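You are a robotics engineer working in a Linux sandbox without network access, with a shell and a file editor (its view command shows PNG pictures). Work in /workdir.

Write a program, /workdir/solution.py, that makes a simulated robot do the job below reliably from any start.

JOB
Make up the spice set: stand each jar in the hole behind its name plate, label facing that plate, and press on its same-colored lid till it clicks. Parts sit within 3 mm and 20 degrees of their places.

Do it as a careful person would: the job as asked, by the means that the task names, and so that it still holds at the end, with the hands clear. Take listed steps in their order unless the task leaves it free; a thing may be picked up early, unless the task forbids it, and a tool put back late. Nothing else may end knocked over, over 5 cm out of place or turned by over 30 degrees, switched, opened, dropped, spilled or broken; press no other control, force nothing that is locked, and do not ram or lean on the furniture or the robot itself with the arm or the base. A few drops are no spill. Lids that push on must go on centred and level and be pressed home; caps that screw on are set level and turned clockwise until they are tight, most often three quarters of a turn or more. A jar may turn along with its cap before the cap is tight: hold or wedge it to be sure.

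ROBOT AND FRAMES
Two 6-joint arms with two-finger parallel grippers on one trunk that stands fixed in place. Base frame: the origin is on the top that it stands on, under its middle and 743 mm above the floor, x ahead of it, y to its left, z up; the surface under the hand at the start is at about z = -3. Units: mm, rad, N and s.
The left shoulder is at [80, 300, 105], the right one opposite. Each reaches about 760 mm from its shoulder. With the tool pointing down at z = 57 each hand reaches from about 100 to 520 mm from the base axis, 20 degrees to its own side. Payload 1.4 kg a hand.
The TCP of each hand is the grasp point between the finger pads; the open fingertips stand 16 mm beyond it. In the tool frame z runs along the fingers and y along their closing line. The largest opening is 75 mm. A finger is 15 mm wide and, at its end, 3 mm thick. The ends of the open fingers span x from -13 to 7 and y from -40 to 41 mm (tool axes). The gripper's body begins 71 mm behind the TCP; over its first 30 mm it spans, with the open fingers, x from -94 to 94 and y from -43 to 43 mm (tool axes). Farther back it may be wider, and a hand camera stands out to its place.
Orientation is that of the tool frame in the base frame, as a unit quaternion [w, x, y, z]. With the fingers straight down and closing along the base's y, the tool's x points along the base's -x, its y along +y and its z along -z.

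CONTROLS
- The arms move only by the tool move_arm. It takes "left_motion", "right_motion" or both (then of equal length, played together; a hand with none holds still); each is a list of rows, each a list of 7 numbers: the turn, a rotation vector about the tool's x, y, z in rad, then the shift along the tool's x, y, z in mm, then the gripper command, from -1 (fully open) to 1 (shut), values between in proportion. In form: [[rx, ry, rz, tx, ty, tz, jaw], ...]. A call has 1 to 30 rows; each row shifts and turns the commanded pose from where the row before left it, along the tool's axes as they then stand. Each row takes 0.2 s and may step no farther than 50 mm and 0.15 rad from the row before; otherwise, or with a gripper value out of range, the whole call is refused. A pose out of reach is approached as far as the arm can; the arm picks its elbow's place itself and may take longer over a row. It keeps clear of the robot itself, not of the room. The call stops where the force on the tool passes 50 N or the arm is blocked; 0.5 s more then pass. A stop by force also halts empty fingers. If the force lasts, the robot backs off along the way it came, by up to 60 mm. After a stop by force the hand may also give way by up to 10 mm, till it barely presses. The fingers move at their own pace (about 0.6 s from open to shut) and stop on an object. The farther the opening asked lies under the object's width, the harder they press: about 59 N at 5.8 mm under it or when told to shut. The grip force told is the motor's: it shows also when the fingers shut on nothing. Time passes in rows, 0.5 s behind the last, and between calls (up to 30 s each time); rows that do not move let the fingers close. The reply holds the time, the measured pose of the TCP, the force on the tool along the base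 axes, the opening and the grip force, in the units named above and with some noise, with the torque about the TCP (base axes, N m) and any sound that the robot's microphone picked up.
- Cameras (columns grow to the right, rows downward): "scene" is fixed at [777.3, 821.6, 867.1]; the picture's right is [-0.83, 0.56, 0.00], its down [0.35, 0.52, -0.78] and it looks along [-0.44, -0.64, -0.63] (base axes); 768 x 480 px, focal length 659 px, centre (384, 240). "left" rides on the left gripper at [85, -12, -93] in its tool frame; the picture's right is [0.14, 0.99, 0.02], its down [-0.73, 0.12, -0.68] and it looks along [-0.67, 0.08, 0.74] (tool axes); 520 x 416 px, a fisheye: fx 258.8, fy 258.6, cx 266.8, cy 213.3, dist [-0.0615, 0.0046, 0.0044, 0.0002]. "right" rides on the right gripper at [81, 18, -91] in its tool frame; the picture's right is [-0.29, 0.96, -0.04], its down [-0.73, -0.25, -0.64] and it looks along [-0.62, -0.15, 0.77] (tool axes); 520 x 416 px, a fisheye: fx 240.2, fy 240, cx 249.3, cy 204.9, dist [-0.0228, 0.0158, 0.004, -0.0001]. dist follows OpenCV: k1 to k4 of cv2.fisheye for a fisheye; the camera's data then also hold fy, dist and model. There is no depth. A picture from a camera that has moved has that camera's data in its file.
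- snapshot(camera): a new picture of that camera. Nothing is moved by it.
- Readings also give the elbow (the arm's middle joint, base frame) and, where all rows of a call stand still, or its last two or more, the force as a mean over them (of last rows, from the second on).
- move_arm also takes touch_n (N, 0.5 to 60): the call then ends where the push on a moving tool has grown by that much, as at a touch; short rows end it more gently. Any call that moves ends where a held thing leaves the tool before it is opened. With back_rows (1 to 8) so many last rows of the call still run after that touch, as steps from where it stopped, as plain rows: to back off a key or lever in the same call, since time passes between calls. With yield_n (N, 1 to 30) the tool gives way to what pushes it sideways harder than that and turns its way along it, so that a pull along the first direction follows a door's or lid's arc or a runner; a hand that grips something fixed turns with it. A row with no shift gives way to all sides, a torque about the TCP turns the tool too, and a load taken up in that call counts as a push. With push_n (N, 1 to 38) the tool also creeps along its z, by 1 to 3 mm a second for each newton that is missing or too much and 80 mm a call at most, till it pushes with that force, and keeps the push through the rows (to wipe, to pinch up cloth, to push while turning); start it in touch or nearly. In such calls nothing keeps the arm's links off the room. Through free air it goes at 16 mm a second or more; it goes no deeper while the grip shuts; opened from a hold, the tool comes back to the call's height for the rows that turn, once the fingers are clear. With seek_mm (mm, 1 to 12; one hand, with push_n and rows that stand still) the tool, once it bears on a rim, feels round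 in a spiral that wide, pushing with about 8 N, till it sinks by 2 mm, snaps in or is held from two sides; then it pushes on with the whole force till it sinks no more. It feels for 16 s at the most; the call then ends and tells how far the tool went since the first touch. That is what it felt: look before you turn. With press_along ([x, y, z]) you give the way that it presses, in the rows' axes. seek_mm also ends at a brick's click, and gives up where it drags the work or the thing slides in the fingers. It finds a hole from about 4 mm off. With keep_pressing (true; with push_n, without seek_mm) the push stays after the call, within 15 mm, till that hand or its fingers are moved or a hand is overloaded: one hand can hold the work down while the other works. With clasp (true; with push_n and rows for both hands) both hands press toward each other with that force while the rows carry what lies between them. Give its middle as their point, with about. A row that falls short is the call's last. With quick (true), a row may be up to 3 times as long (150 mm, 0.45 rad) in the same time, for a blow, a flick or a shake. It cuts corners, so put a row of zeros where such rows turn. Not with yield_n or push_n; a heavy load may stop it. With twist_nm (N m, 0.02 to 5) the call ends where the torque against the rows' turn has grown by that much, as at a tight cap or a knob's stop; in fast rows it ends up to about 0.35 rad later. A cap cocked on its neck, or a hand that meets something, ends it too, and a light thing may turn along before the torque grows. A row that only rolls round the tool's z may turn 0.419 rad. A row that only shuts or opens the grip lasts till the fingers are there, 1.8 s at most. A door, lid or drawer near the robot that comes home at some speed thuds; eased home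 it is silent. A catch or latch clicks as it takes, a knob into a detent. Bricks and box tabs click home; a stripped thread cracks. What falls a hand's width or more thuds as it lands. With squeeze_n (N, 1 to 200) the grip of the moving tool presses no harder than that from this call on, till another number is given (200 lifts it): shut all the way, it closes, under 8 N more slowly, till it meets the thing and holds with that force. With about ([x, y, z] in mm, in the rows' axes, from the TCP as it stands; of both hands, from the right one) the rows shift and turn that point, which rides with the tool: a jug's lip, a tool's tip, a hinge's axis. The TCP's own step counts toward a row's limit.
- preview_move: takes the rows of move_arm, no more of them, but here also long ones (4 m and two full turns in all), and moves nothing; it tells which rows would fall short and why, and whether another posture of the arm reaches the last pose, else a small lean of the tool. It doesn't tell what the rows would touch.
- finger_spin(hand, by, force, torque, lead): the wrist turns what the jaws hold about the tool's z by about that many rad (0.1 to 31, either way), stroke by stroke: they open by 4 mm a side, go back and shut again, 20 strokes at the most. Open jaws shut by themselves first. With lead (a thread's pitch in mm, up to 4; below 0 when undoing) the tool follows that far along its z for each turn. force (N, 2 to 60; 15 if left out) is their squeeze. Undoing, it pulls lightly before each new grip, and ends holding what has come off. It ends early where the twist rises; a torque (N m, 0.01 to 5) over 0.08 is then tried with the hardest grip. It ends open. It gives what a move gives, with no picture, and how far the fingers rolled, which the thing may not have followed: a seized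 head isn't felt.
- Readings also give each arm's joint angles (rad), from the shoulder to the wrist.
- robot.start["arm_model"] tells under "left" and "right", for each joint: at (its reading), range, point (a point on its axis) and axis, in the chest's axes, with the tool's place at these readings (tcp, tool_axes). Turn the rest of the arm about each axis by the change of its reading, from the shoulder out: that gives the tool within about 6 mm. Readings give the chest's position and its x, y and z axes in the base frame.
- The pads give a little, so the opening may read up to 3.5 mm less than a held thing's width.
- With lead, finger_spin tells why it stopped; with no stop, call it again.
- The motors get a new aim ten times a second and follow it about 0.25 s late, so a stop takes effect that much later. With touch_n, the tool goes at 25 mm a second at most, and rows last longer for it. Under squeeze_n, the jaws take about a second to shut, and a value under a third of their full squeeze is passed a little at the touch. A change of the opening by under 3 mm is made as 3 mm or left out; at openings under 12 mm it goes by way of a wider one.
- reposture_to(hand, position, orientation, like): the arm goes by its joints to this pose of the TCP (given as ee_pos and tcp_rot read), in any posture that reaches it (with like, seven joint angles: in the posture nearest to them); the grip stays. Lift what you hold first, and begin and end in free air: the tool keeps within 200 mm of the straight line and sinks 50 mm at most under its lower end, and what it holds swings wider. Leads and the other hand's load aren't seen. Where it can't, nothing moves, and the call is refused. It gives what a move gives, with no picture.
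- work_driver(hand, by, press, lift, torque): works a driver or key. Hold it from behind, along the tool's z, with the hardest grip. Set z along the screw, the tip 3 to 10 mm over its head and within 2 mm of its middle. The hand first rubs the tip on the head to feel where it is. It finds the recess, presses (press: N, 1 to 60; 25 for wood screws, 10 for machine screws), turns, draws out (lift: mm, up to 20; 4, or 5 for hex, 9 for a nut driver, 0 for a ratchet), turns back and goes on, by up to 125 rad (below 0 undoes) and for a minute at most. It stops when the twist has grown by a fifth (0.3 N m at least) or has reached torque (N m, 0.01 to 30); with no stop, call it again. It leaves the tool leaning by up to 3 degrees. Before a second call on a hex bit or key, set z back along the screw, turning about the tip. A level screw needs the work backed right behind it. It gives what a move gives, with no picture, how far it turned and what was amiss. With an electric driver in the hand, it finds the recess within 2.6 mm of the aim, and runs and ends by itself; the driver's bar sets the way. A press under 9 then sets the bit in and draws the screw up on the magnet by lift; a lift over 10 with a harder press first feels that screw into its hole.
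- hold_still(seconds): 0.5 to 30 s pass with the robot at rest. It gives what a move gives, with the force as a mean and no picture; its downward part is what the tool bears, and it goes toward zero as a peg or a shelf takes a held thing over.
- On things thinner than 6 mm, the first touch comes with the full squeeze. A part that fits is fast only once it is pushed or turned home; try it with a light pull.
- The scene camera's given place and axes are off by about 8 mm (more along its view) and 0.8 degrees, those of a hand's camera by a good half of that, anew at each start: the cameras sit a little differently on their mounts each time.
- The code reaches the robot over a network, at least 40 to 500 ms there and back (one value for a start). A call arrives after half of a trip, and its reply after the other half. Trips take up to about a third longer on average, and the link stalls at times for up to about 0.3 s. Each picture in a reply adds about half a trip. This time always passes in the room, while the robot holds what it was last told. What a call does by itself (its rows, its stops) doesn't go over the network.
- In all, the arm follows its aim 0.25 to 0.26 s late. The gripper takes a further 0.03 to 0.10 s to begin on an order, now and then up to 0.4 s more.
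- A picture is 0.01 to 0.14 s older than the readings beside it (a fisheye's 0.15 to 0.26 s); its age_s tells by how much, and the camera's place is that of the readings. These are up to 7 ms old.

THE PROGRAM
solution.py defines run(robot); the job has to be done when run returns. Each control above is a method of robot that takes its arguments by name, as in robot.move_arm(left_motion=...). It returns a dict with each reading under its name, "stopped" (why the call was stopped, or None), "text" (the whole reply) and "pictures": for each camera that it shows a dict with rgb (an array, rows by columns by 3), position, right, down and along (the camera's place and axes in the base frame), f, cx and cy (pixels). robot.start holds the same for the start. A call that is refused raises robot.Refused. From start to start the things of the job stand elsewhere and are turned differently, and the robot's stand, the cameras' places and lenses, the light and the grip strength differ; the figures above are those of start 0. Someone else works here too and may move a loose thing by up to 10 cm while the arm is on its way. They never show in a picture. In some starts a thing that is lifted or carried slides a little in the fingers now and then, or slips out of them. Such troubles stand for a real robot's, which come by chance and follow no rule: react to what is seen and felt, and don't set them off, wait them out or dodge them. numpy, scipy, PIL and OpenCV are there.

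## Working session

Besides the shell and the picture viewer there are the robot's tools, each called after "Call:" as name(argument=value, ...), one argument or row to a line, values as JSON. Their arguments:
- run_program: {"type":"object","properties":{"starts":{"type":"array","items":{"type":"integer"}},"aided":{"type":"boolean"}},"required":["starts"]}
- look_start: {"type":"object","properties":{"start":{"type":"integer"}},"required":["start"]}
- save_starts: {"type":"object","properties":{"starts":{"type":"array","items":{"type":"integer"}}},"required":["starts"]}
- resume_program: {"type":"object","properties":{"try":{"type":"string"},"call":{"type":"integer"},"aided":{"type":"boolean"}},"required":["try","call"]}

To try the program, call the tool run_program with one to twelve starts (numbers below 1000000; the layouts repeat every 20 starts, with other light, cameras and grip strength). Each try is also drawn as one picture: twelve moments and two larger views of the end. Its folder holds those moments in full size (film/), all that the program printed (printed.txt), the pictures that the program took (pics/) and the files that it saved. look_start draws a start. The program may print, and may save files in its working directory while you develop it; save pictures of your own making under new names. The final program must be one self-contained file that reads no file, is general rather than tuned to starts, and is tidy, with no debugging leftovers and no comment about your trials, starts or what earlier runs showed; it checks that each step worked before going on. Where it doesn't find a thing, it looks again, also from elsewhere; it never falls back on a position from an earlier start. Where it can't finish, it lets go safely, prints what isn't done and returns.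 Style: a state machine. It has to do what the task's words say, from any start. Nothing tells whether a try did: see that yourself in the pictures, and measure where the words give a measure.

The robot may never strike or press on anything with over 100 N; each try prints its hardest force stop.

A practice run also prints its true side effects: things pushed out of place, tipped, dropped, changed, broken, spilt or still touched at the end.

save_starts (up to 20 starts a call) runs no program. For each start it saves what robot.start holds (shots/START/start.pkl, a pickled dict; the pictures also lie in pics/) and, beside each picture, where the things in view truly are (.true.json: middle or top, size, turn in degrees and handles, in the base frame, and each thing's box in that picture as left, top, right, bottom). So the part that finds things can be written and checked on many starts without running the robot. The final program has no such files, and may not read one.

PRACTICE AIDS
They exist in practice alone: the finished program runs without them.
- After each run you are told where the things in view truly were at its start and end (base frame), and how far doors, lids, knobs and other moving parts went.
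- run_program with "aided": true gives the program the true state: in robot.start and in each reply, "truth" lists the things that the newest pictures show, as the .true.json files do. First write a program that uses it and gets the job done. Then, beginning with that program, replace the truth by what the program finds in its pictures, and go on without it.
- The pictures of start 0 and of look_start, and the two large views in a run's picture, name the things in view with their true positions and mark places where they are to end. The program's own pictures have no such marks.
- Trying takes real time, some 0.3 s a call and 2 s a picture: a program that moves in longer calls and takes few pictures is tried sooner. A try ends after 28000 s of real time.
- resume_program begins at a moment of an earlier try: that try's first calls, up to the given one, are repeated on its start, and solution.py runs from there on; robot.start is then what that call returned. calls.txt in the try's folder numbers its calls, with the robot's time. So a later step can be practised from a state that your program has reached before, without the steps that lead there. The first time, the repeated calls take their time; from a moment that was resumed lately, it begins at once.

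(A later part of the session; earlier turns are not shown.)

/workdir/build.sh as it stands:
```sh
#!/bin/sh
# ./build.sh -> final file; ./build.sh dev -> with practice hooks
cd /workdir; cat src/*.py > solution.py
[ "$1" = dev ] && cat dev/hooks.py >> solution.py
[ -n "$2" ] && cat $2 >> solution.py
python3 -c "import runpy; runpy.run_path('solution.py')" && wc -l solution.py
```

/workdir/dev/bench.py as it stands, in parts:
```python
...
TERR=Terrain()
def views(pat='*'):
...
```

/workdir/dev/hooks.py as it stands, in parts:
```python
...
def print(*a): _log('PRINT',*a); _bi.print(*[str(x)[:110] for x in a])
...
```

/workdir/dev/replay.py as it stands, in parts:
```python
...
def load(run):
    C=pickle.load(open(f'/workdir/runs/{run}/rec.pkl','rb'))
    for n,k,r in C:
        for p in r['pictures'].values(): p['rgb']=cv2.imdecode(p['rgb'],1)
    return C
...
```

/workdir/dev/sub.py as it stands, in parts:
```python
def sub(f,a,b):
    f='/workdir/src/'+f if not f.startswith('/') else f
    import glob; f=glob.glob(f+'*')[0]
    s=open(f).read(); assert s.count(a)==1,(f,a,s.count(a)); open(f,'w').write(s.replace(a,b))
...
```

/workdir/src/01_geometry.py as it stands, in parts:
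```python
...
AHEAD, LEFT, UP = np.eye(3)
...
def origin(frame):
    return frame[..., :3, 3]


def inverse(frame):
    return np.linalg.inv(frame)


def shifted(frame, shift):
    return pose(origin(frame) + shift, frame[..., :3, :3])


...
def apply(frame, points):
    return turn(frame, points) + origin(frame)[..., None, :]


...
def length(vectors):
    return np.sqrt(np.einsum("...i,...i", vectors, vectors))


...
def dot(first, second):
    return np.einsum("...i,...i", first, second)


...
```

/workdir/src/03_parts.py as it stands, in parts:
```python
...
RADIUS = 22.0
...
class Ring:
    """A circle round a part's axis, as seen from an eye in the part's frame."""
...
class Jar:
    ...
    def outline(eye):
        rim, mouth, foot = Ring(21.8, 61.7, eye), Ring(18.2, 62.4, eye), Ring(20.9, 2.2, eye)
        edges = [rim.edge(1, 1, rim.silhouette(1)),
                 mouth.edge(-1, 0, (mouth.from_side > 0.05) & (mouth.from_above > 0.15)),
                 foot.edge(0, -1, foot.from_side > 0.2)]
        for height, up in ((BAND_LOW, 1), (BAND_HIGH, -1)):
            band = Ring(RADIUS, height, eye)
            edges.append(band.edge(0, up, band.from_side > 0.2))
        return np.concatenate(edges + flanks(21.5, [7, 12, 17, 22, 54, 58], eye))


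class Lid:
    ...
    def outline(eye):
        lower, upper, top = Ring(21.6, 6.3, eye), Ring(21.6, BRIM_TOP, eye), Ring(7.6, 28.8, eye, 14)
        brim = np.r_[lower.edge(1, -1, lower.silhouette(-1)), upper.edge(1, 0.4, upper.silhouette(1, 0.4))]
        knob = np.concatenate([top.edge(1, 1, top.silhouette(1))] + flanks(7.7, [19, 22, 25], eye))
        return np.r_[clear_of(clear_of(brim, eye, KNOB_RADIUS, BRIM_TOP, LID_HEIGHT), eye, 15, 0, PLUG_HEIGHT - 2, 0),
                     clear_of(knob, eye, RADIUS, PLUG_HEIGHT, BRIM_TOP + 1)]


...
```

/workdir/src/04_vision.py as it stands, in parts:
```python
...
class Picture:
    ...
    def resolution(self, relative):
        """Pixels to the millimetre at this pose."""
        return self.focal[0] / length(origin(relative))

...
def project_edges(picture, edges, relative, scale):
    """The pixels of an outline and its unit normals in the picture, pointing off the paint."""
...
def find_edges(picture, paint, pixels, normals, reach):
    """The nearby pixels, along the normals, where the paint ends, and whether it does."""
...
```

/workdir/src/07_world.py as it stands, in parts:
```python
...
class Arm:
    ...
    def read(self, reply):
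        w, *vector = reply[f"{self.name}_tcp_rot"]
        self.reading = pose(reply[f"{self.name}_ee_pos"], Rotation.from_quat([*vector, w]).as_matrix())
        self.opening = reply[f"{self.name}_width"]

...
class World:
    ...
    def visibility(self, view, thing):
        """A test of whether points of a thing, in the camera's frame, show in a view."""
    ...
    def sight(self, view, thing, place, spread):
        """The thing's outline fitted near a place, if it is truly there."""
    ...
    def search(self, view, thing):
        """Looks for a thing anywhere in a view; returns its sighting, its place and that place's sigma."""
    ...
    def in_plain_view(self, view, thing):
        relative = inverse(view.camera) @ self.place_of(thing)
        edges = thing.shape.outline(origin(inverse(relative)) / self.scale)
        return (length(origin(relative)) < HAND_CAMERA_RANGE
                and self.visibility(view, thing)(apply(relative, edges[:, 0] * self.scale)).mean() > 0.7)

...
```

```bash
cd /workdir && cat src/10* dev/hooks.py
```

```text
# --------------------------------------------------------------------------------------------
# The job, as a state machine
# --------------------------------------------------------------------------------------------

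# Tool poses for the first look round: x, y toward the arm's own side, z, azimuth and tilt.
SURVEY = ((290, 300, 155, 25, 8), (290, 270, 205, -20, 18), (270, 270, 145, -80, 6),
          (350, 130, 135, -135, 0), (370, 90, 180, -35, 16), (330, 110, 135, 55, 0))
SEARCH_AREAS = ((220, 0), (480, 300), (480, -300), (220, -300), (220, 300), (500, 0))
PRESS_FORCES = (6, 12, 18, 24, 30, 36, 42)
MOST_CARRIES, MOST_SEARCHES, MOST_READINGS, MOST_TRIES, MOST_MISHAPS = 9, 12, 3, 4, 25


class State(Enum):
    SURVEY = auto()
    CHOOSE = auto()
    SEARCH = auto()
    READ = auto()
    APPROACH = auto()
    GRIP = auto()
    CARRY = auto()
    ALIGN = auto()
    LOWER = auto()
    PRESS = auto()
    RELEASE = auto()
    RECOVER = auto()
    INSPECT = auto()
    FINISH = auto()
    DONE = auto()


class Job:
    """Each state is a method of the same name that returns the next state."""

    def __init__(self, robot):
        self.robot = robot
        self.world = World(robot.start)
        self.planner = Planner(self.world)
        self.controls = Controls(robot, self.world)
        self.arm = self.aim = self.subject = self.move = self.source = None
        self.carries, self.searches, self.readings = Counter(), Counter(), Counter()
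        self.tries = self.mishaps = 0
        self.inspected = False
        self.stops = [(arm, values) for arm in self.planner.arms for values in SURVEY]
        self.survey_views = []

    def run(self):
        state = State.SURVEY
        while state is not State.DONE:
            try:
                state = getattr(self, state.name.lower())()
            except (Interrupted, self.robot.Refused) as trouble:
                print(f"{state.name.lower()}: {trouble}")
                self.mishaps += 1
                state = State.RECOVER if self.mishaps < MOST_MISHAPS + 5 else State.DONE
        print("\n".join(self.shortcomings()) or "The spice set is made up.")

    # What is to be, and what is

    def jar_of(self, lid):
        return self.world.jars[COLOURS.index(lid.paint)]

    def goal_of(self, thing):
        world = self.world
        if thing.shape is Lid:
            return world.place_of(self.jar_of(thing)) @ pose(LID_SEAT * world.scale * UP)
        return world.place_of(world.rack) @ pose(HOLES[thing.hole] * world.scale, about(UP, -np.pi / 2 - thing.facing))

    def is_read(self, jar):
        return jar.hole is not None and jar.facing is not None

    def is_seated(self, jar):
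        if not (jar.stay and self.world.rack.stay and self.is_read(jar)):
            return False
        miss = difference(self.goal_of(jar), self.world.place_of(jar))
        return length(miss[:3]) < 3.5 and length(miss[3:5]) < 5 * DEG and abs(miss[5]) < 13 * DEG

    def has_room(self, thing):
        """Whether nothing has fallen into the place where a thing belongs."""
        return self.world.distance(origin(self.goal_of(thing)) + [30 * UP, 45 * UP], thing)[thing.shape is not Lid:].min() > 16

    def shortcomings(self):
        for jar in self.world.jars:
            if not self.is_seated(jar):
                yield f"Not done: the {jar} does not stand in its hole with its label toward the plate."
        for lid in self.world.lids:
            yield f"Not done: the {lid} has not clicked onto its jar."

    def read_labels(self):
        """Gives each jar the hole whose plate bears its name, once no other match comes close."""
        jars = self.world.jars
        readings = [read_label(jar.prints[0], self.world.rack.prints) for jar in jars]
        fits = np.array([reading.fits if jar.hole is None else 2 * np.eye(len(HOLES))[jar.hole]
                         for jar, reading in zip(jars, readings)])
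        best = linear_sum_assignment(fits, maximize=True)
        for row, hole in zip(*best):
            barred = fits.copy()
            barred[row, hole] = -10
            if fits[best].sum() - barred[linear_sum_assignment(barred, maximize=True)].sum() > 0.16:
                jars[row].hole = hole
            if readings[row].certainty > (0.65 if jars[row].facing is None else 0.8):
                jars[row].facing = readings[row].facing

    # Shared moves

    def use(self, arm):
        """Makes this the working arm, after parking the one that worked before."""
        if self.arm and self.arm is not arm:
            self.travel(self.planner.parking(self.arm))
        self.arm = arm

    def travel(self, tool):
        self.aim = tool
        self.controls.follow(self.arm, self.planner.route(self.arm, tool))

    def look_at(self, points, normals, subject):
        viewpoint = self.planner.viewpoint(points, normals, subject)
        if viewpoint:
            self.use(viewpoint[0])
            self.travel(viewpoint[1])
            self.controls.set_opening(self.arm, FULL_OPENING)
            self.controls.look(self.arm.name)

    def look_at_label(self, jar, facing):
        place, normals = self.world.place_of(jar), level(facing + np.linspace(-0.7, 0.7, 5))
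        points = (RADIUS * normals + (BAND_LOW + BAND_HIGH) / 2 * UP) * self.world.scale
        self.look_at(apply(place, points), turn(place, normals), jar)

    def sees(self, thing):
        """Whether the working hand's camera shows the thing, at the first or a second look."""
        return any(self.controls.look(self.arm.name) is thing.seen_in for _ in range(2))

    def destination(self):
        """Where the held thing is to be set down, going by the latest estimates."""
        move = self.move
        if not move.final:
            return move.place
        goal = self.goal_of(move.thing)
        return pose(origin(goal), upright(move.place if move.thing.shape is Lid else goal)[:3, :3])

    def tool_over_destination(self, height):
        return shifted(self.destination(), height * UP) @ inverse(self.arm.held.grip)

    def depth_of_seat(self):
        if not self.move.final:
            return 0.0
        return (PLUG_HEIGHT if self.move.thing.shape is Lid else RACK_HEIGHT - HOLE_FLOOR) * self.world.scale

    def begin(self, move):
        self.move = move
        if np.isfinite(move.cost):
            return State.APPROACH
        self.carries[move.thing] += 3
        return State.CHOOSE

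    def divert_to_table(self):
        """Sends the held thing to a bare spot, or back to where it was, to be taken anew."""
        spots = np.reshape(self.planner.free_spots(self.arm.held, origin(self.arm.tool)), (-1, 1, 4, 4))
        place = self.planner.easiest_place(self.arm, self.move.hold.opening, (spots @ TURNS).reshape(-1, 4, 4))
        self.move.place, self.move.final = self.source if place is None else place, False
        return State.CARRY

    # The states

    def survey(self):
        world, views = self.world, self.survey_views
        if not views:
            pictures = self.robot.start["pictures"]
            for name, arm in world.arms.items():
                arm.calibrate_camera(world.prepare(name, pictures[name]).picture)
            views += [world.observe(name, pictures[name]) for name in ("scene", *SIDES)]
        while self.stops:
            arm, values = self.stops.pop(0)
            self.use(arm)
            self.travel(self.planner.raised(arm, station(arm, *values)))
            views.append(self.controls.look(arm.name))
            arm.calibrate_camera(views[-1].picture)
            if values is SURVEY[-1]:
                views.append(self.controls.look("scene"))
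        for view in views:
            view.linearise(world.estimator.values)
            world.terrain.carve(view)
        world.terrain.finish(world.distance)
        return State.CHOOSE

    def choose(self):
        world = self.world
        for thing in world.things:
            if thing.hits < 2 and self.searches[thing] < MOST_SEARCHES:
                self.subject = thing
                return State.SEARCH
        if not world.rack.stay or self.mishaps >= MOST_MISHAPS:
            return State.FINISH
        self.read_labels()
        jars, lids = ([thing for thing in things if thing.stay and self.carries[thing] < MOST_CARRIES]
                      for things in (world.jars, world.lids))
        for thing in jars + lids:
            if lean_of(world.place_of(thing)) > 12 * DEG:
                return self.begin(self.planner.move_upright(thing))
        unread = [jar for jar in jars if not self.is_read(jar)]
        if unread:
            self.subject = min(unread, key=lambda jar: (self.carries[jar], self.readings[jar], jar.facing is not None))
            return State.READ
        if self.plan([jar for jar in jars if not self.is_seated(jar)], SIDES["left"]):
            return State.APPROACH
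        if self.plan([lid for lid in lids if self.is_seated(self.jar_of(lid))], SIDES["right"]):
            return State.APPROACH
        return State.FINISH if self.inspected else State.INSPECT

    def plan(self, things, side):
        """Picks the next carry; far goals come first, while nothing stands in the way to them."""
        moves = []
        for thing in sorted(filter(self.has_room, things), key=lambda thing: -length(origin(self.goal_of(thing)) - arm_root(side))):
            moves.append(self.planner.move_to(thing, self.goal_of(thing)))
            if moves[-1].cost < 4 * MOVE_COST:
                break
        self.move = min(moves, key=lambda move: move.cost, default=None)
        return bool(self.move and np.isfinite(self.move.cost))

    def search(self):
        """Takes a second look at a thing seen only once; seeks a lost one near its last place, then all over."""
        thing, world = self.subject, self.world
        self.searches[thing] += 1
        count = self.searches[thing]
        if thing.stay:
            middle, radius = origin(world.place_of(thing)), 30
        elif thing.last_place is not NOWHERE and count < 4:
            middle, radius = origin(thing.last_place), 60 * count
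        else:
            middle, radius = np.array([*SEARCH_AREAS[count % len(SEARCH_AREAS)], 0]), 140
        self.look_at(middle * [1, 1, 0] + grid(*[np.linspace(-radius, radius, 5)] * 2, [40]).reshape(-1, 3), UP, thing)
        if not thing.stay:
            self.controls.look("scene")
        return State.CHOOSE

    def read(self):
        """Looks at a label from where it shows best; if that fails, turns the jar toward an arm."""
        jar, rack = self.subject, self.world.rack
        self.readings[jar] += 1
        blurred = [np.median(plate.sharpness) < 0.55 for plate in rack.prints]
        if any(blurred) and self.readings[rack] < MOST_READINGS:
            self.readings[rack] += 1
            self.look_at(apply(self.world.place_of(rack), PLATES[blurred] * self.world.scale), UP, rack)
        facing = read_label(jar.prints[0], rack.prints).facing
        if self.readings[jar] % MOST_READINGS:
            self.look_at_label(jar, facing)
            return State.CHOOSE
        return self.begin(self.planner.move_into_sight(jar, facing))

    def approach(self):
        move, world = self.move, self.world
        thing, expected = move.thing, world.place_of(move.thing)
        self.carries[thing] += 1
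        self.use(move.arm)
        top = apply(expected, thing.shape.skin * world.scale)[:, 2].max()
        clearing = top - apply(expected @ move.grasp, PINCH)[0, 2] + 20
        self.controls.set_opening(self.arm, move.hold.opening)
        self.travel(shifted(expected @ move.grasp, clearing * UP))
        if not self.sees(thing):
            world.lose(thing)
            return State.CHOOSE
        change = difference(expected, world.place_of(thing))
        if length(change[:3]) > 10 or length(change[3:]) > 10 * DEG:
            return State.CHOOSE
        self.controls.align(self.arm, shifted(world.place_of(thing) @ move.grasp, (clearing - 6) * UP))
        return State.GRIP

    def grip(self):
        thing, arm, world = self.move.thing, self.arm, self.world
        self.source = world.place_of(thing)
        tool = self.source @ self.move.grasp
        self.controls.advance(arm, tool, 2 * GENTLE_SHIFT)
        self.controls.align(arm, tool)
        self.controls.set_opening(arm, 0)
        if not -4.5 < arm.opening - self.move.hold.width < 2.5:
            raise Interrupted(f"the fingers did not close on the {thing}")
        world.take(thing, arm)
        self.tries, self.searches[thing], self.inspected = 0, 0, False
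        self.controls.advance(arm, shifted(arm.tool, 30 * UP), 2 * GENTLE_SHIFT)
        return State.CARRY

    def carry(self):
        self.travel(self.tool_over_destination(self.depth_of_seat() + 16 + SLIDE_ROOM))
        return State.ALIGN

    def align(self):
        arm, thing = self.arm, self.arm.held
        self.tries += 1
        for _ in range(3):
            self.sees(thing)
            tool = self.tool_over_destination(self.depth_of_seat() + 6)
            miss = origin(self.destination()) - origin(self.world.place_of(thing))
            slant = lean_of(inverse(self.destination()) @ self.world.place_of(thing))
            self.controls.align(arm, tool, origin(thing.grip))
            if length(miss[:2]) < 8 and slant < 5 * DEG:
                break
        return State.LOWER

    def lower(self):
        arm, depth = self.arm, self.depth_of_seat()

        def height():
            return self.world.place_of(arm.held)[2, 3] - self.destination()[2, 3]

        self.controls.clicked = False
        for aim in (depth - 9, -3) if depth > 10 else (-3,):
            self.controls.advance(arm, self.tool_over_destination(aim))
            if depth and height() > depth - 2.5:
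                self.controls.stir(arm, 5)
            if depth and height() > depth - 2.5 and not self.controls.clicked:
                self.controls.follow(arm, [self.tool_over_destination(depth + 15)], GENTLE_SHIFT)
                return State.ALIGN if self.tries < MOST_TRIES else self.divert_to_table()
        return State.PRESS if self.move.final and arm.held.shape is Lid else State.RELEASE

    def press(self):
        self.controls.press(self.arm, PRESS_FORCES)
        if self.controls.clicked:
            return State.RELEASE
        self.controls.follow(self.arm, [self.tool_over_destination(self.depth_of_seat() + 15)], GENTLE_SHIFT)
        return State.ALIGN if self.tries < MOST_TRIES else self.divert_to_table()

    def release(self):
        arm, thing, world = self.arm, self.arm.held, self.world
        place = upright(world.place_of(thing))
        if not self.move.final:
            world.settle(thing, place, SET_DOWN_SIGMA)
            if self.move.place[2, 3] > 1:
                world.lose(thing)
        elif thing.shape is Lid:
            world.lose(thing)
            world.lids.remove(thing)
            self.jar_of(thing).shape = ClosedJar
        else:
            world.settle(thing, pose(origin(self.destination()), place[:3, :3]), IN_HOLE_SIGMA)
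        self.controls.set_opening(arm, self.move.hold.opening)
        self.controls.follow(arm, [shifted(arm.tool, HOVER * UP)], 2 * GENTLE_SHIFT)
        self.sees(self.jar_of(thing) if self.move.final else thing)
        return State.CHOOSE

    def recover(self):
        """After an interrupted move: finds out whether the load is still there, and backs off."""
        arm, thing = self.arm, self.arm.held
        self.controls.command(arm, [])
        if thing and arm.opening < 0.5 * self.move.hold.width:
            print(f"The {thing} slipped out of the fingers.")
            self.world.lose(thing)
        else:
            self.planner.failures.append(self.aim)
        if not arm.held:
            self.controls.set_opening(arm, min(arm.opening + FINGER_ROOM, FULL_OPENING))
        self.controls.follow(arm, [self.planner.raised(arm, arm.tool)], 2 * GENTLE_SHIFT)
        if self.stops:
            return State.SURVEY
        return self.divert_to_table() if arm.held else State.CHOOSE

    def inspect(self):
        world = self.world
        self.inspected = True
        self.look_at(apply(world.place_of(world.rack), (HOLES + JAR_HEIGHT * UP) * world.scale), UP, None)
        return State.CHOOSE

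    def finish(self):
        self.use(None)
        return State.DONE


def run(robot):
    Job(robot).run()


# ======== practice-only hooks ========
import pickle as _pickle, time as _time, traceback as _tb, builtins as _bi, os as _os
_SP=dict(green='basil',red='chili',yellow='curry',blue='sage',black='clove',pink='mace')
def _tn(t): return 'wooden spice rack' if t.shape is Rack else _SP[t.paint]+' jar' if t.shape.noun=='jar' else t.paint+' jar lid'
_G=dict(out=None,rec=None,views=[])
def _log(*a): _bi.print(*a,file=_G['out'],flush=True)
def print(*a): _log('PRINT',*a); _bi.print(*[str(x)[:110] for x in a])
def _f(v,n=1): return '['+' '.join('%.*f'%(n,x) for x in np.ravel(v))+']'
class _Rec:
    def __init__(s,r): s.r=r; s.Refused=r.Refused; s.start=r.start; s.calls=[]; s.truth={}; s.now={}; s.t=0; s.note('start',{},r.start)
    def note(s,n,k,rep):
        c=dict(rep); c['pictures']={a:{**p,'rgb':cv2.imencode('.png',np.asarray(p['rgb']),[cv2.IMWRITE_PNG_COMPRESSION,1])[1]} for a,p in rep.get('pictures',{}).items()}; s.calls.append((n,k,c))
        s.t=rep.get('time',s.t)
        if rep.get('pictures'): s.now={t['name']:t for t in rep.get('truth') or []}; s.truth.update(s.now)
    def __getattr__(s,n):
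        def call(**k):
            rep=getattr(s.r,n)(**k); s.note(n,k,rep)
            if n=='move_arm':
                h='left' if 'left_motion' in k else 'right'
                _log('    #%d'%(len(s.calls)-1),h[0],len(k[h+'_motion']),'rows t%.0f'%s.t,_f(rep[h+'_ee_pos']),'F',_f(rep[h+'_ft_force'],0),'w',rep[h+'_width'],rep['stopped'] or '',*[l for l in rep['text'].split('\n') if l.startswith('heard') or 'short' in l])
            return rep
        return call
def _state(name):
    f=getattr(Job,name)
    def g(self):
        t=_time.process_time(); _log('STATE',name,'#%d t%.0f'%(len(_G['rec'].calls)-1,_G['rec'].t),self.subject if name in('search','read') else ''); r=f(self); m=self.move
        if r is State.APPROACH: _log('  PLAN',m.thing,m.arm.name,'from',_f(origin(self.world.place_of(m.thing)),0),'lean %.0f>%.0f'%(lean_of(self.world.place_of(m.thing))/DEG,lean_of(m.place)/DEG),'tilt %.0f>%.0f'%tuple(np.arctan2(-T[2,0],-T[2,2])/DEG for T in(self.world.place_of(m.thing)@m.grasp,m.place@m.grasp)),'az %.0f'%(azimuth_of(-(self.world.place_of(m.thing)@m.grasp)[:3,0])/DEG),'to',_f(origin(m.place),0),'az %.0f'%(azimuth_of(-(m.place@m.grasp)[:3,0])/DEG),'final' if m.final else 'STAGE','cost %.1f'%m.cost,'cpu %.1f'%(_time.process_time()-t))
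        if name in('align','lower','press') and self.arm.held: _log('  MISS',name,self.arm.held,_f(origin(self.world.place_of(self.arm.held))-origin(self.destination())),'lean %.1f'%(lean_of(self.world.place_of(self.arm.held))/DEG))
        return r
    setattr(Job,name,g)
for _s in State:
    if _s is not State.DONE: _state(_s.name.lower())
_observe=World.observe
def _obs(w,cam,data):
    R=_G['rec']; old={t:(t.stay,t.grip) for t in w.things}; v=_observe(w,cam,data); o=[]
    for t in w.things:
        tr=R.now.get(_tn(t)); e=None
        if tr and (t.stay or t.holder):
            e=apply(w.place_of(t),(JAR_HEIGHT if t.shape is ClosedJar else t.shape.height)/2*w.scale*UP)[0]+R.truth['wooden spice rack']['foot_top_z'][0]*UP-tr['centre']
        es='' if e is None else 'err'+_f(e)+' lean %.0f/%d'%(lean_of(w.place_of(t))/DEG,tr['tilt'])
        if t.holder:
            d=difference(pose(PINCH),t.grip@inverse(old[t][1])@pose(PINCH)); o.append(f'HELD {t} '+('seen' if t.seen_in is v else 'UNSEEN')+' d'+_f(d[:3])+_f(d[3:]/DEG)+' '+es)
        elif t.stay is not old[t][0]: o.append(f'{"LOST" if not t.stay else "MOVED" if old[t][0] else "FOUND"} {t} '+(_f(origin(w.place_of(t)),0) if t.stay else '')+(es if len(R.calls)>1 else ''))
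        elif t.stay and t.seen_in is not v and w.in_plain_view(v,t): o.append(f'MISSED {t} {es}')
        elif e is not None and length(e)>4 and len(R.calls)>30: o.append(f'OFF {t} {es}')
    _log('  LOOK #%d'%(len(R.calls)-1),cam,'n=%d'%len(v.sightings),'; '.join(o))
    if _G.get('after'): _G['after'](w,v,len(R.calls)-1)
    return v
World.observe=_obs
def run(robot):
    _G['out']=open(_G.get('name','out.txt'),'w'); R=_G['rec']=_Rec(robot); job=_G['job']=Job(R)
    try: job.run()
    except Exception: _log(_tb.format_exc()); raise
    finally:
        _log('END scale %.3f holes'%job.world.scale,[None if j.hole is None else int(j.hole) for j in job.world.jars],'cpu %.0f'%_time.process_time(),'MB',__import__('resource').getrusage(0).ru_maxrss//1024)
        if 'name' not in _G: _pickle.dump(R.calls,open('rec.pkl','wb'))
```

```bash
cd /workdir && cat dev/bench3.py dev/sub.py dev/mkdata.py dev/sum.py; ls dev data runs; time python3 dev/bench3.py '014_start16' | tail -20
```

```text
# tumbled things: search in each view that shows them
__name__='x'
exec(open('/workdir/dev/bench.py').read())
TERR.mapped=True; ims=[]; N=Counter()
for d,w,v in views(sys.argv[1]):
    if d['cam']=='scene': continue
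    for t in w.things[1:]:
        tr=d['truth'].get(str(t))
        if t.inhand or not tr or (tr[1]<8 and t.true[2]<18) or length(tr[0]-origin(v.camera))>300: continue
        if w.visibility(v,t)(apply(inverse(v.camera),tr[0]+grid([-20,0,20],[-20,0,20],[5,15]).reshape(-1,3))).mean()<.8: continue
        stay=t.stay; t.stay=None; t0=time.process_time(); s,place,sig=w.search(v,t); dt=time.process_time()-t0
        txt=f"{d['run'][4:]}#{d['call']} {t} z{tr[0][2]:.0f} tilt {tr[1]:.0f}"; ok=False
        if s:
            t.stay=(place,None); e=apply(place,t.shape.height/2*w.scale*UP)[0]-tr[0]; dl=lean_of(place)/DEG-tr[1]; ok=length(e)<9 and abs(dl)<12
            txt+=f" err {e.round()} dl {dl:.0f} m{s.matched:.2f} p{s.painted:.2f}-{s.spilt:.2f}"
        N[t.shape.noun,t.paint=='black','ok' if ok else 'wrong' if s else 'none']+=1
        if (not ok or len(sys.argv)>2) and len(ims)<18: print(txt,'%.1fs'%dt); ims.append(crop(w,v,pose(t.true),t,110,2))
        t.stay=stay
print(dict(N)); ims and montage(ims,6)
def sub(f,a,b):
    f='/workdir/src/'+f if not f.startswith('/') else f
    import glob; f=glob.glob(f+'*')[0]
    s=open(f).read(); assert s.count(a)==1,(f,a,s.count(a)); open(f,'w').write(s.replace(a,b))
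def cut(f,a,b,new):
    import glob; f=glob.glob('/workdir/src/'+f+'*')[0]
    s=open(f).read(); assert s.count(a)==1,(f,a,s.count(a)); i=s.index(a); j=s.index(b,i+len(a)) if b else len(s); open(f,'w').write(s[:i]+new+s[j:])
# python3 dev/mkdata.py RUN : replays a run with its own solution.py and saves each view with true places
import sys,os,pickle
os.environ['OMP_NUM_THREADS']=os.environ['OPENBLAS_NUM_THREADS']='1'
run_name=sys.argv[1]
exec(open(f'/workdir/runs/{run_name}/solution.py').read())
src=open('/workdir/dev/replay.py').read(); exec(src[src.index('class End'):src.index("if __name__")])
D=[]
def after(w,v,i):
    R=_G['rec']; n,k,c=R.calls[-1]; cam=k.get('camera') or ('scene','left','right')[len(D)]
    z=R.truth['wooden spice rack']['foot_top_z'][0]; p=v.picture
    T={}
    for t in [w.rack,*w.jars,*[Thing(Lid,c_) for c_ in COLOURS]]:
        tr=R.now.get(_tn(t))
        if tr: T[str(t)]=(np.array(tr['centre'])-z*UP,tr['tilt'])
    D.append(dict(run=run_name,call=i,cam=cam,data=c['pictures'][cam],camera=v.camera,clear=np.packbits(p.clear),balance=p.balance,brightness=p.brightness,table=p.table,scale=w.scale,truth=T,
      things=[(t.shape.__name__,t.paint,w.place_of(t) if t.stay or t.holder else None,t.holder and t.holder.name) for t in w.things]))
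_G.update(name=f'/workdir/tmp/replay_{run_name}.txt',after=after)
try: run(Replay(load(run_name),10**6))
except End: pass
pickle.dump(D,open(f'/workdir/data/{run_name}.pkl','wb')); _bi.print(run_name,len(D))
import re,glob,sys,numpy as np
from collections import Counter
for f in sorted(glob.glob(f'/workdir/runs/{sys.argv[1]}*/out.txt'),key=lambda f:int(re.search(r'start(\d+)',f)[1])):
    s=open(f).read(); L=s.split('\n'); c=Counter(); n=[]
    for l in L:
        m=re.match(r'  LOOK #(\d+)',l)
        if m and int(m[1])>30: c.update(x[0] for x in re.findall(r'((MISSED|LOST|MOVED|OFF|FOUND) [a-z]+( jar| lid)?|HELD \w+ \w+ UNSEEN)',l))
        m=re.search(r'HELD (\w+ \w+) seen d\[(.*?)\]\[(.*?)\]( err\[(.*?)\] lean (\d+)/(\d+))?',l)
        if m:
            d,r,e=[np.array((m[k] or '0').split(),float) for k in (2,3,5)]
            if abs(d).max()>3 or abs(r).max()>4 or abs(e).max()>3 or int(m[7] or 0)>3: n.append(l.strip().split(';')[0][5:])
        if l.startswith('PRINT') and 'made up' not in l and 'Not done' not in l: c[l[6:70]]+=1
    print('==',re.search(r'start(\d+)',f)[1],*(f'{k} {s.count(v)}' for k,v in dict(plans='PLAN',stage='STAGE',read='STATE read',search='STATE search',align='STATE align',carry='STATE carry').items()),L[-2].replace('holes [0, 1, 2, 3, 5, 4] ','')[10:],dict(c) or '')
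    for x in n[:6]: print('    ',x)
data:
012_start1.pkl
012_start10.pkl
012_start2.pkl
012_start3.pkl
012_start4.pkl
012_start5.pkl
012_start6.pkl
012_start7.pkl
012_start8.pkl
014_start11.pkl
014_start12.pkl
014_start14.pkl
014_start16.pkl

dev:
bench.py
bench2.py
bench2s.py
bench3.py
edges.py
hooks.py
lib.py
mkdata.py
replay.py
show.py
sub.py
sum.py
t_col.py
t_label.py
t_log.py
t_start.py
terrain.py
why.py

runs:
002_start0
003_start0
003_start14
003_start3
004_start0
005_start1
006_start11
006_start13
006_start17
006_start18
006_start2
006_start8
007_start0
008_start0
009_start0
011_start0
012_start1
012_start10
012_start2
012_start3
012_start4
012_start5
012_start6
012_start7
012_start8
012_start9
013_start9
014_start11
014_start12
014_start13
014_start14
014_start15
014_start16
014_start17
014_start18
014_start19
014_start21
014_start9
start16#81 red jar z23 tilt 90 err [ 6. -0. -7.] dl 1 m0.90 p0.96-0.00 0.6s
{('jar', False, 'ok'): 5, ('jar', False, 'wrong'): 1}
real	0m4.609s
user	0m4.446s
sys	0m0.164s
```

```bash
cd /workdir && cat dev/bench.py; cat dev/edges.py; python3 dev/bench3.py '014_start16' all | tail -20
```

```text
exec(open('/workdir/dev/lib.py').read())
class FakeEst:
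    def __init__(s,scale): s.scale=scale
    def pose_of(s,stay): return stay[0]
    def spread(s,view,place,stay=None): return np.diag(np.r_[.8,.8,.4,.003,.003,.003,.001]**2)
TERR=Terrain()
def views(pat='*'):
    for f in sorted(glob.glob(f'/workdir/data/{pat}.pkl')):
        for d in pickle.load(open(f,'rb')):
            p=Picture({**d['data'],'rgb':cv2.imdecode(d['data']['rgb'],1)}); p.clear=np.unpackbits(d['clear']).reshape(p.clear.shape); p.balance,p.brightness,p.table=d['balance'],d['brightness'],d['table']
            v=View(p,None,None); v.camera=v.steady=d['camera']; w=World.__new__(World); w.estimator=FakeEst(d['scale']); T=[]
            for sh,paint,place,holder in d['things']:
                t=Thing(globals()[sh],paint); t.stay=None if place is None else (place,None); t.inhand=holder; T.append(t)
                tr=d['truth'].get(str(t)); t.true=None if tr is None else tr[0]-(JAR_HEIGHT if t.shape is ClosedJar else t.shape.height)/2*d['scale']*UP
                t.ok=tr is not None and place is not None and length(origin(place)-t.true)<4.5
            w.rack,w.jars,w.lids=T[0],T[1:7],T[7:]; w.arms={}; w.terrain=TERR
            yield d,w,v
def crop(w,v,place,t,n=170,k=1):
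    c=v.picture.pixels(apply(inverse(v.camera)@place,t.shape.height/2*UP))[0]
    return cv2.getRectSubPix(overlay(w,v,k),(n*k,n*k),tuple(map(float,c*k)))
if __name__=='__main__':
    from collections import defaultdict
    S=defaultdict(list); bad=[]
    for d,w,v in views(*sys.argv[1:2]):
        for t in w.things[1:]:
            if not t.ok or t.inhand not in (None,d['cam']) or not (t.inhand or w.in_plain_view(v,t)): continue
            place=t.stay[0]; vis=w.visibility(v,t)
            s=fit_outline(v.picture,t.shape,t.paint,inverse(v.camera)@place,w.scale,w.estimator.spread(v,place)+np.diag(np.r_[1,1,.3,.004,.004,.006,0]**2),vis)
            m=pn=0
            if s: b,l,h=paint_cover(v.picture,t.shape,v.picture.layer(t.paint),s.relative,s.scale,vis); m,pn=s.matched,b-l
            S[t.shape.__name__,'held' if t.inhand else 'rack' if place[2,3]>6 else 'table',t.paint].append((m,pn))
            if m<.58 or pn<.28: bad.append((min(m-.55,pn-.25),f"{d['run'][4:]} #{d['call']} {t} {m:.2f} {pn:.2f}",crop(w,v,place,t,220)))
    for k in sorted({k[:2] for k in S}):
        print(*k,' | '.join('%s %d m%.2f/%.2f p%.2f/%.2f'%(c[:3],len(a),a[:,0].min(),np.median(a[:,0]),a[:,1].min(),np.median(a[:,1])) for c in COLOURS for a in [np.array(S[k+(c,)])] if len(a)).replace('0.','.'))
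    bad.sort(key=lambda b:b[0]); print(len(bad),'; '.join(b[1] for b in bad[:18]))
    if bad: montage([b[2] for b in bad[:18]],6)
# python3 dev/edges.py "run:call:thing" ... : shows the found edge points
__name__='x'
exec(open('/workdir/dev/bench.py').read())
ims=[]
for a in sys.argv[1:]:
    r,c,n=a.split(':')
    for d,w,v in views(r):
        if d['call']!=int(c): continue
        t=[t for t in w.things if str(t)==n][0]; rel=inverse(v.camera)@t.stay[0]; p=v.picture
        e=t.shape.outline(origin(inverse(rel))/w.scale); e=e[w.visibility(v,t)(apply(rel,e[:,0]*w.scale))]
        px,nn=project_edges(p,e,rel,w.scale); q,ok=find_edges(p,t.paint,px,nn,4)
        c0=px.mean(0).round().astype(int); h=int(abs(px-c0).max())+14; k=330/(2*h)
        im=cv2.resize(cv2.getRectSubPix(p.rgb.clip(0,255).astype(np.uint8),(2*h,2*h),(c0[0]-.5,c0[1]-.5)),(330,330),interpolation=cv2.INTER_CUBIC); im=(255*(im/255)**.75).astype(np.uint8)
        f=lambda x:tuple(((x-c0+h+.5)*k).astype(int))
        for a_,b_,o in zip(px,q,ok):
            cv2.circle(im,f(a_),1,(255,0,255),-1)
            if o: cv2.circle(im,f(b_),1,(0,255,0),-1)
        ims.append(im)
montage(ims,4)
start16#61 red jar z23 tilt 90 err [ 4. -2. -6.] dl 1 m0.84 p0.78-0.02 0.6s
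start16#64 red jar z23 tilt 90 err [ 3.  1. -6.] dl -2 m0.97 p0.92-0.03 0.6s
start16#67 red jar z23 tilt 90 err [ 1.  0. -5.] dl -2 m0.96 p0.97-0.01 0.6s
start16#81 red jar z23 tilt 90 err [ 6. -0. -7.] dl 1 m0.90 p0.96-0.00 0.6s
start16#92 red jar z23 tilt 90 err [ 5.  3. -5.] dl 1 m1.00 p0.92-0.00 0.5s
start16#138 red jar z23 tilt 90 err [ 6.  4. -5.] dl 0 m1.00 p0.93-0.00 0.6s
{('jar', False, 'ok'): 5, ('jar', False, 'wrong'): 1}
```

View /workdir/tmp/a.png

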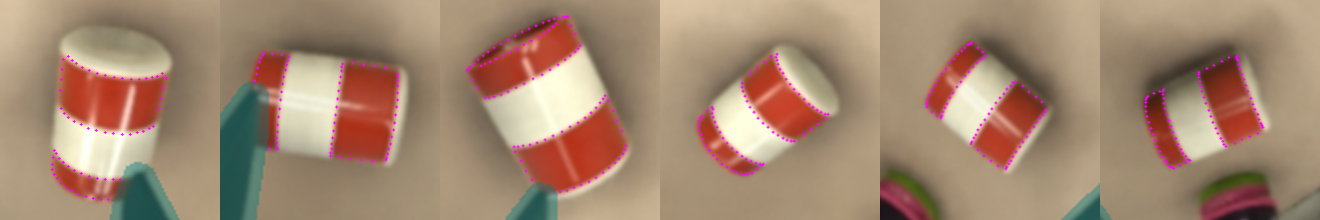

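```bash
cd /workdir && cat > dev/t_res.py <<'E'
__name__='x'
exec(open('/workdir/dev/bench.py').read())
from collections import defaultdict
TERR.mapped=True; R=defaultdict(list)
def res(w,v,t,rel,key):
    p=v.picture; e=t.shape.outline(origin(inverse(rel))/w.scale); e=e[w.visibility(v,t)(apply(rel,e[:,0]*w.scale))]
    if len(e)<10: return
    px,nn=project_edges(p,e,rel,w.scale); q,ok=find_edges(p,t.paint,px,nn,3); r=dot(q-px,nn)
    for a,x,o in zip(e,r,ok):
        k='flank' if abs(a[1,2])>.9 else 'z%.0f r%.0f'%(a[0,2],length(a[0,:2]))
        if o: R[key,k].append((x/p.resolution(rel),x))
for d,w,v in views(sys.argv[1]):
    if d['cam']=='scene': continue
    for t in w.jars:
        tr=d['truth'].get(str(t))
        if t.inhand or not tr or length(tr[0]-origin(v.camera))>300: continue
        if tr[1]>8:
            stay=t.stay; t.stay=None; s,place,sig=w.search(v,t); t.stay=stay
            if s:
                place=shifted(place,tr[0]-apply(place,31*w.scale*UP)[0]); res(w,v,t,inverse(v.camera)@place,'lying')
        elif t.ok and t.shape is Jar and w.in_plain_view(v,t):
            res(w,v,t,inverse(v.camera)@t.stay[0],'stand')
            s=w.sight(v,t,t.stay[0],np.diag(np.r_[5,5,5,.2,.2,1e-4,1e-3]**2))
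            if s: R['depth',t.paint].append((length(origin(s.relative))-length(origin(t.stay[0])-origin(v.camera)),length(origin(s.relative))))
for k in sorted(R): print(k,len(R[k]),np.median(R[k],0).round(2),np.std(R[k],0).round(2))
print(w.scale)
E
python3 dev/t_res.py 014_start16; grep -i "chili jar" runs/014_start16/printed.txt | head -3; python3 - <<'E'
import pickle
c=pickle.load(open('/workdir/runs/014_start16/rec.pkl','rb'))
print([t for t in c[0][2]['truth'] if 'chili' in t['name'] or 'rack' in t['name']])
E
```

```text
('depth', 'black') 19 [  1.87 243.53] [ 1.72 35.12]
('depth', 'blue') 9 [ -0.71 234.78] [ 1.94 35.79]
('depth', 'green') 6 [ -0.36 226.89] [ 0.53 26.64]
('depth', 'pink') 11 [  0.33 256.25] [ 2.08 36.19]
('depth', 'red') 2 [  0.2  221.31] [ 0.07 31.44]
('depth', 'yellow') 16 [ -3.31 263.67] [ 3.17 41.87]
('lying', 'flank') 62 [-0.33 -0.37] [1.11 1.21]
('lying', 'z2 r21') 74 [-2.54 -2.37] [0.57 0.52]
('lying', 'z27 r22') 96 [0.54 0.51] [0.95 1.06]
('lying', 'z50 r22') 89 [-0.85 -0.8 ] [0.78 0.86]
('lying', 'z62 r18') 12 [1.52 1.75] [1.48 1.7 ]
('lying', 'z62 r22') 94 [1.17 1.13] [1.11 1.12]
('stand', 'flank') 370 [-0.04 -0.04] [0.91 0.95]
('stand', 'z2 r21') 378 [-0.07 -0.07] [0.46 0.49]
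('stand', 'z27 r22') 785 [-0.06 -0.07] [0.35 0.35]
('stand', 'z50 r22') 855 [0.11 0.12] [0.38 0.42]
('stand', 'z62 r18') 996 [0.15 0.17] [1.01 1.04]
('stand', 'z62 r22') 1256 [-0.02 -0.02] [0.85 0.9 ]
1.0286123177014437
[{'name': 'wooden spice rack', 'centre': [468.0, 4.0, 14.0], 'size': [235.0, 181.0, 33.0], 'yaw': -87.0, 'tilt': 0, 'foot_top_z': [-3.0, 30.0]}, {'name': 'chili jar', 'centre': [362.0, 419.0, 29.0], 'size': [45.0, 45.0, 64.0], 'yaw': 37.0, 'tilt': 0, 'foot_top_z': [-3.0, 61.0]}]
```

```bash
cd /workdir && python3 - <<'E'
exec(open('dev/sub.py').read())
sub('03','Ring(20.9, 2.2, eye)','Ring(RADIUS, 3.9, eye)')
E
./build.sh dev; cat dev/lib.py | head -20; python3 dev/t_res.py 014_start16 | grep -v "z62\|z50\|z27"; python3 dev/bench3.py '014_start16' all | tail -20
```

```text
2047 solution.py
import glob,sys,pickle,time,os
os.environ.setdefault('OMP_NUM_THREADS','1');os.environ.setdefault('OPENBLAS_NUM_THREADS','1')
for _f in sorted(glob.glob('/workdir/src/*.py')): exec(compile(open(_f).read(),_f,'exec'))
sys.path.insert(0,'/workdir/tmp')
from truth import truth
np.set_printoptions(precision=2,suppress=True,linewidth=200)
SPICE=dict(green='basil',red='chili',yellow='curry',blue='sage',black='clove',pink='mace')
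def tname(t): return 'wooden spice rack' if t.shape is Rack else SPICE[t.paint]+' jar' if t.shape is Jar else t.paint+' jar lid'
def overlay(w,view,k=1):
    p=view.picture; im=p.rgb.copy(); im[p.clear==0]=im[p.clear==0]*.6+np.array([0,50,50]); im=cv2.resize(im.clip(0,255).astype(np.uint8),None,fx=k,fy=k,interpolation=cv2.INTER_CUBIC)
    for t in w.located:
        rel=inverse(view.camera)@w.place_of(t); e=t.shape.outline(origin(inverse(rel))/w.scale); P=apply(rel,e[:,0]*w.scale)
        for q in p.pixels(P[w.visibility(view,t)(P)]): cv2.circle(im,tuple(((q+.5)*k-.5).round().astype(int)),k//2,(0,255,0) if t.seen_in is view else (255,0,255),-1)
    return im
def montage(ims,n,f='/workdir/tmp/a.png'):
    h=max(i.shape[0] for i in ims);w=max(i.shape[1] for i in ims);M=np.zeros((h*-(-len(ims)//n),w*n,3),np.uint8)
    for k,i in enumerate(ims): M[k//n*h:k//n*h+i.shape[0],k%n*w:k%n*w+i.shape[1]]=i if i.ndim==3 else i[...,None]
    cv2.imwrite(f,M[...,::-1])
('depth', 'black') 19 [  1.39 243.53] [ 1.7  35.09]
('depth', 'blue') 9 [ -0.66 235.07] [ 1.86 35.88]
('depth', 'green') 6 [ -0.34 226.89] [ 0.53 26.63]
('depth', 'pink') 11 [  0.37 256.46] [ 2.05 36.29]
('depth', 'red') 2 [  0.42 221.52] [ 0.19 31.56]
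('depth', 'yellow') 16 [ -3.24 263.67] [ 2.6  41.74]
('lying', 'flank') 60 [-0.36 -0.37] [1.04 1.12]
('lying', 'z4 r22') 89 [-1.53 -1.51] [0.46 0.39]
('stand', 'flank') 370 [-0.04 -0.04] [0.91 0.95]
('stand', 'z4 r22') 372 [-0.22 -0.22] [0.47 0.5 ]
1.0286123177014437
start16#61 red jar z23 tilt 90 err [ 2. -1. -2.] dl -2 m0.90 p0.83-0.03 0.6s
start16#64 red jar z23 tilt 90 err [ 1. -1. -2.] dl -1 m0.98 p0.86-0.03 0.5s
start16#67 red jar z23 tilt 90 err [-0.  1. -4.] dl 1 m0.87 p0.97-0.02 0.5s
start16#81 red jar z23 tilt 90 err [ 3. -1. -4.] dl -1 m0.96 p0.93-0.00 0.6s
start16#92 red jar z23 tilt 90 err [ 2.  0. -2.] dl -1 m0.99 p0.95-0.00 0.6s
start16#138 red jar z23 tilt 90 err [ 3.  1. -3.] dl -2 m0.99 p0.94-0.00 0.6s
{('jar', False, 'ok'): 6}
```

```bash
cd /workdir && python3 - <<'E'
exec(open('dev/sub.py').read())
sub('03','Ring(RADIUS, 3.9, eye)','Ring(RADIUS, 4.4, eye)')
E
./build.sh dev; python3 dev/t_res.py 014_start16 | grep  "z4\|lying"; python3 dev/bench3.py '014_start16' all | tail -20; cat dev/replay.py
```

```text
2047 solution.py
('lying', 'flank') 61 [-0.4  -0.41] [1.06 1.14]
('lying', 'z27 r22') 98 [1.1  1.09] [0.62 0.62]
('lying', 'z4 r22') 93 [-1.11 -1.04] [0.49 0.53]
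('lying', 'z50 r22') 91 [-0.94 -0.92] [0.63 0.58]
('lying', 'z62 r22') 94 [1.15 1.12] [1.39 1.39]
('stand', 'z4 r22') 371 [0.02 0.02] [0.53 0.56]
start16#61 red jar z23 tilt 90 err [ 3. -1. -3.] dl -3 m0.94 p0.87-0.02 0.6s
start16#64 red jar z23 tilt 90 err [-1. -3. -0.] dl 0 m0.96 p0.92-0.03 0.6s
start16#67 red jar z23 tilt 90 err [ 0.  0. -1.] dl 2 m0.87 p0.96-0.02 0.6s
start16#81 red jar z23 tilt 90 err [ 2. -1. -3.] dl -2 m0.96 p0.95-0.00 0.6s
start16#92 red jar z23 tilt 90 err [ 1. -0. -1.] dl -1 m0.98 p0.96-0.00 0.6s
start16#138 red jar z23 tilt 90 err [ 2.  0. -2.] dl -2 m0.97 p0.92-0.00 0.7s
{('jar', False, 'ok'): 6}
# replays a recorded run: replay(run, upto, after=callback(w,view,callno))
exec(open('/workdir/dev/lib.py').read())
exec(open('/workdir/dev/hooks.py').read())
class End(BaseException): pass
def load(run):
    C=pickle.load(open(f'/workdir/runs/{run}/rec.pkl','rb'))
    for n,k,r in C:
        for p in r['pictures'].values(): p['rgb']=cv2.imdecode(p['rgb'],1)
    return C
class Replay:
    class Refused(Exception): pass
    def __init__(s,C,upto): s.C,s.i,s.upto,s.start=C,0,upto,C[0][2]
    def __getattr__(s,n):
        def call(**k):
            s.i+=1
            if s.i>s.upto or s.i>=len(s.C): raise End
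            if s.C[s.i][0]!=n: _bi.print('diverged at',s.i); raise End
            return s.C[s.i][2]
        return call
def replay(name,upto=10**6,after=None):
    _G.update(name='/workdir/tmp/replay.txt',after=after)
    try: run(Replay(load(name),upto))
    except End: pass
    return _G['job']
if __name__=='__main__' and len(sys.argv)>2:
    want=list(map(int,sys.argv[2:]));ims=[]
    replay(sys.argv[1],max(want),lambda w,v,i: ims.append(overlay(w,v,2 if len(want)<5 else 1)) if i in want else 0)
    montage(ims,2 if len(want)<5 else 3)
```

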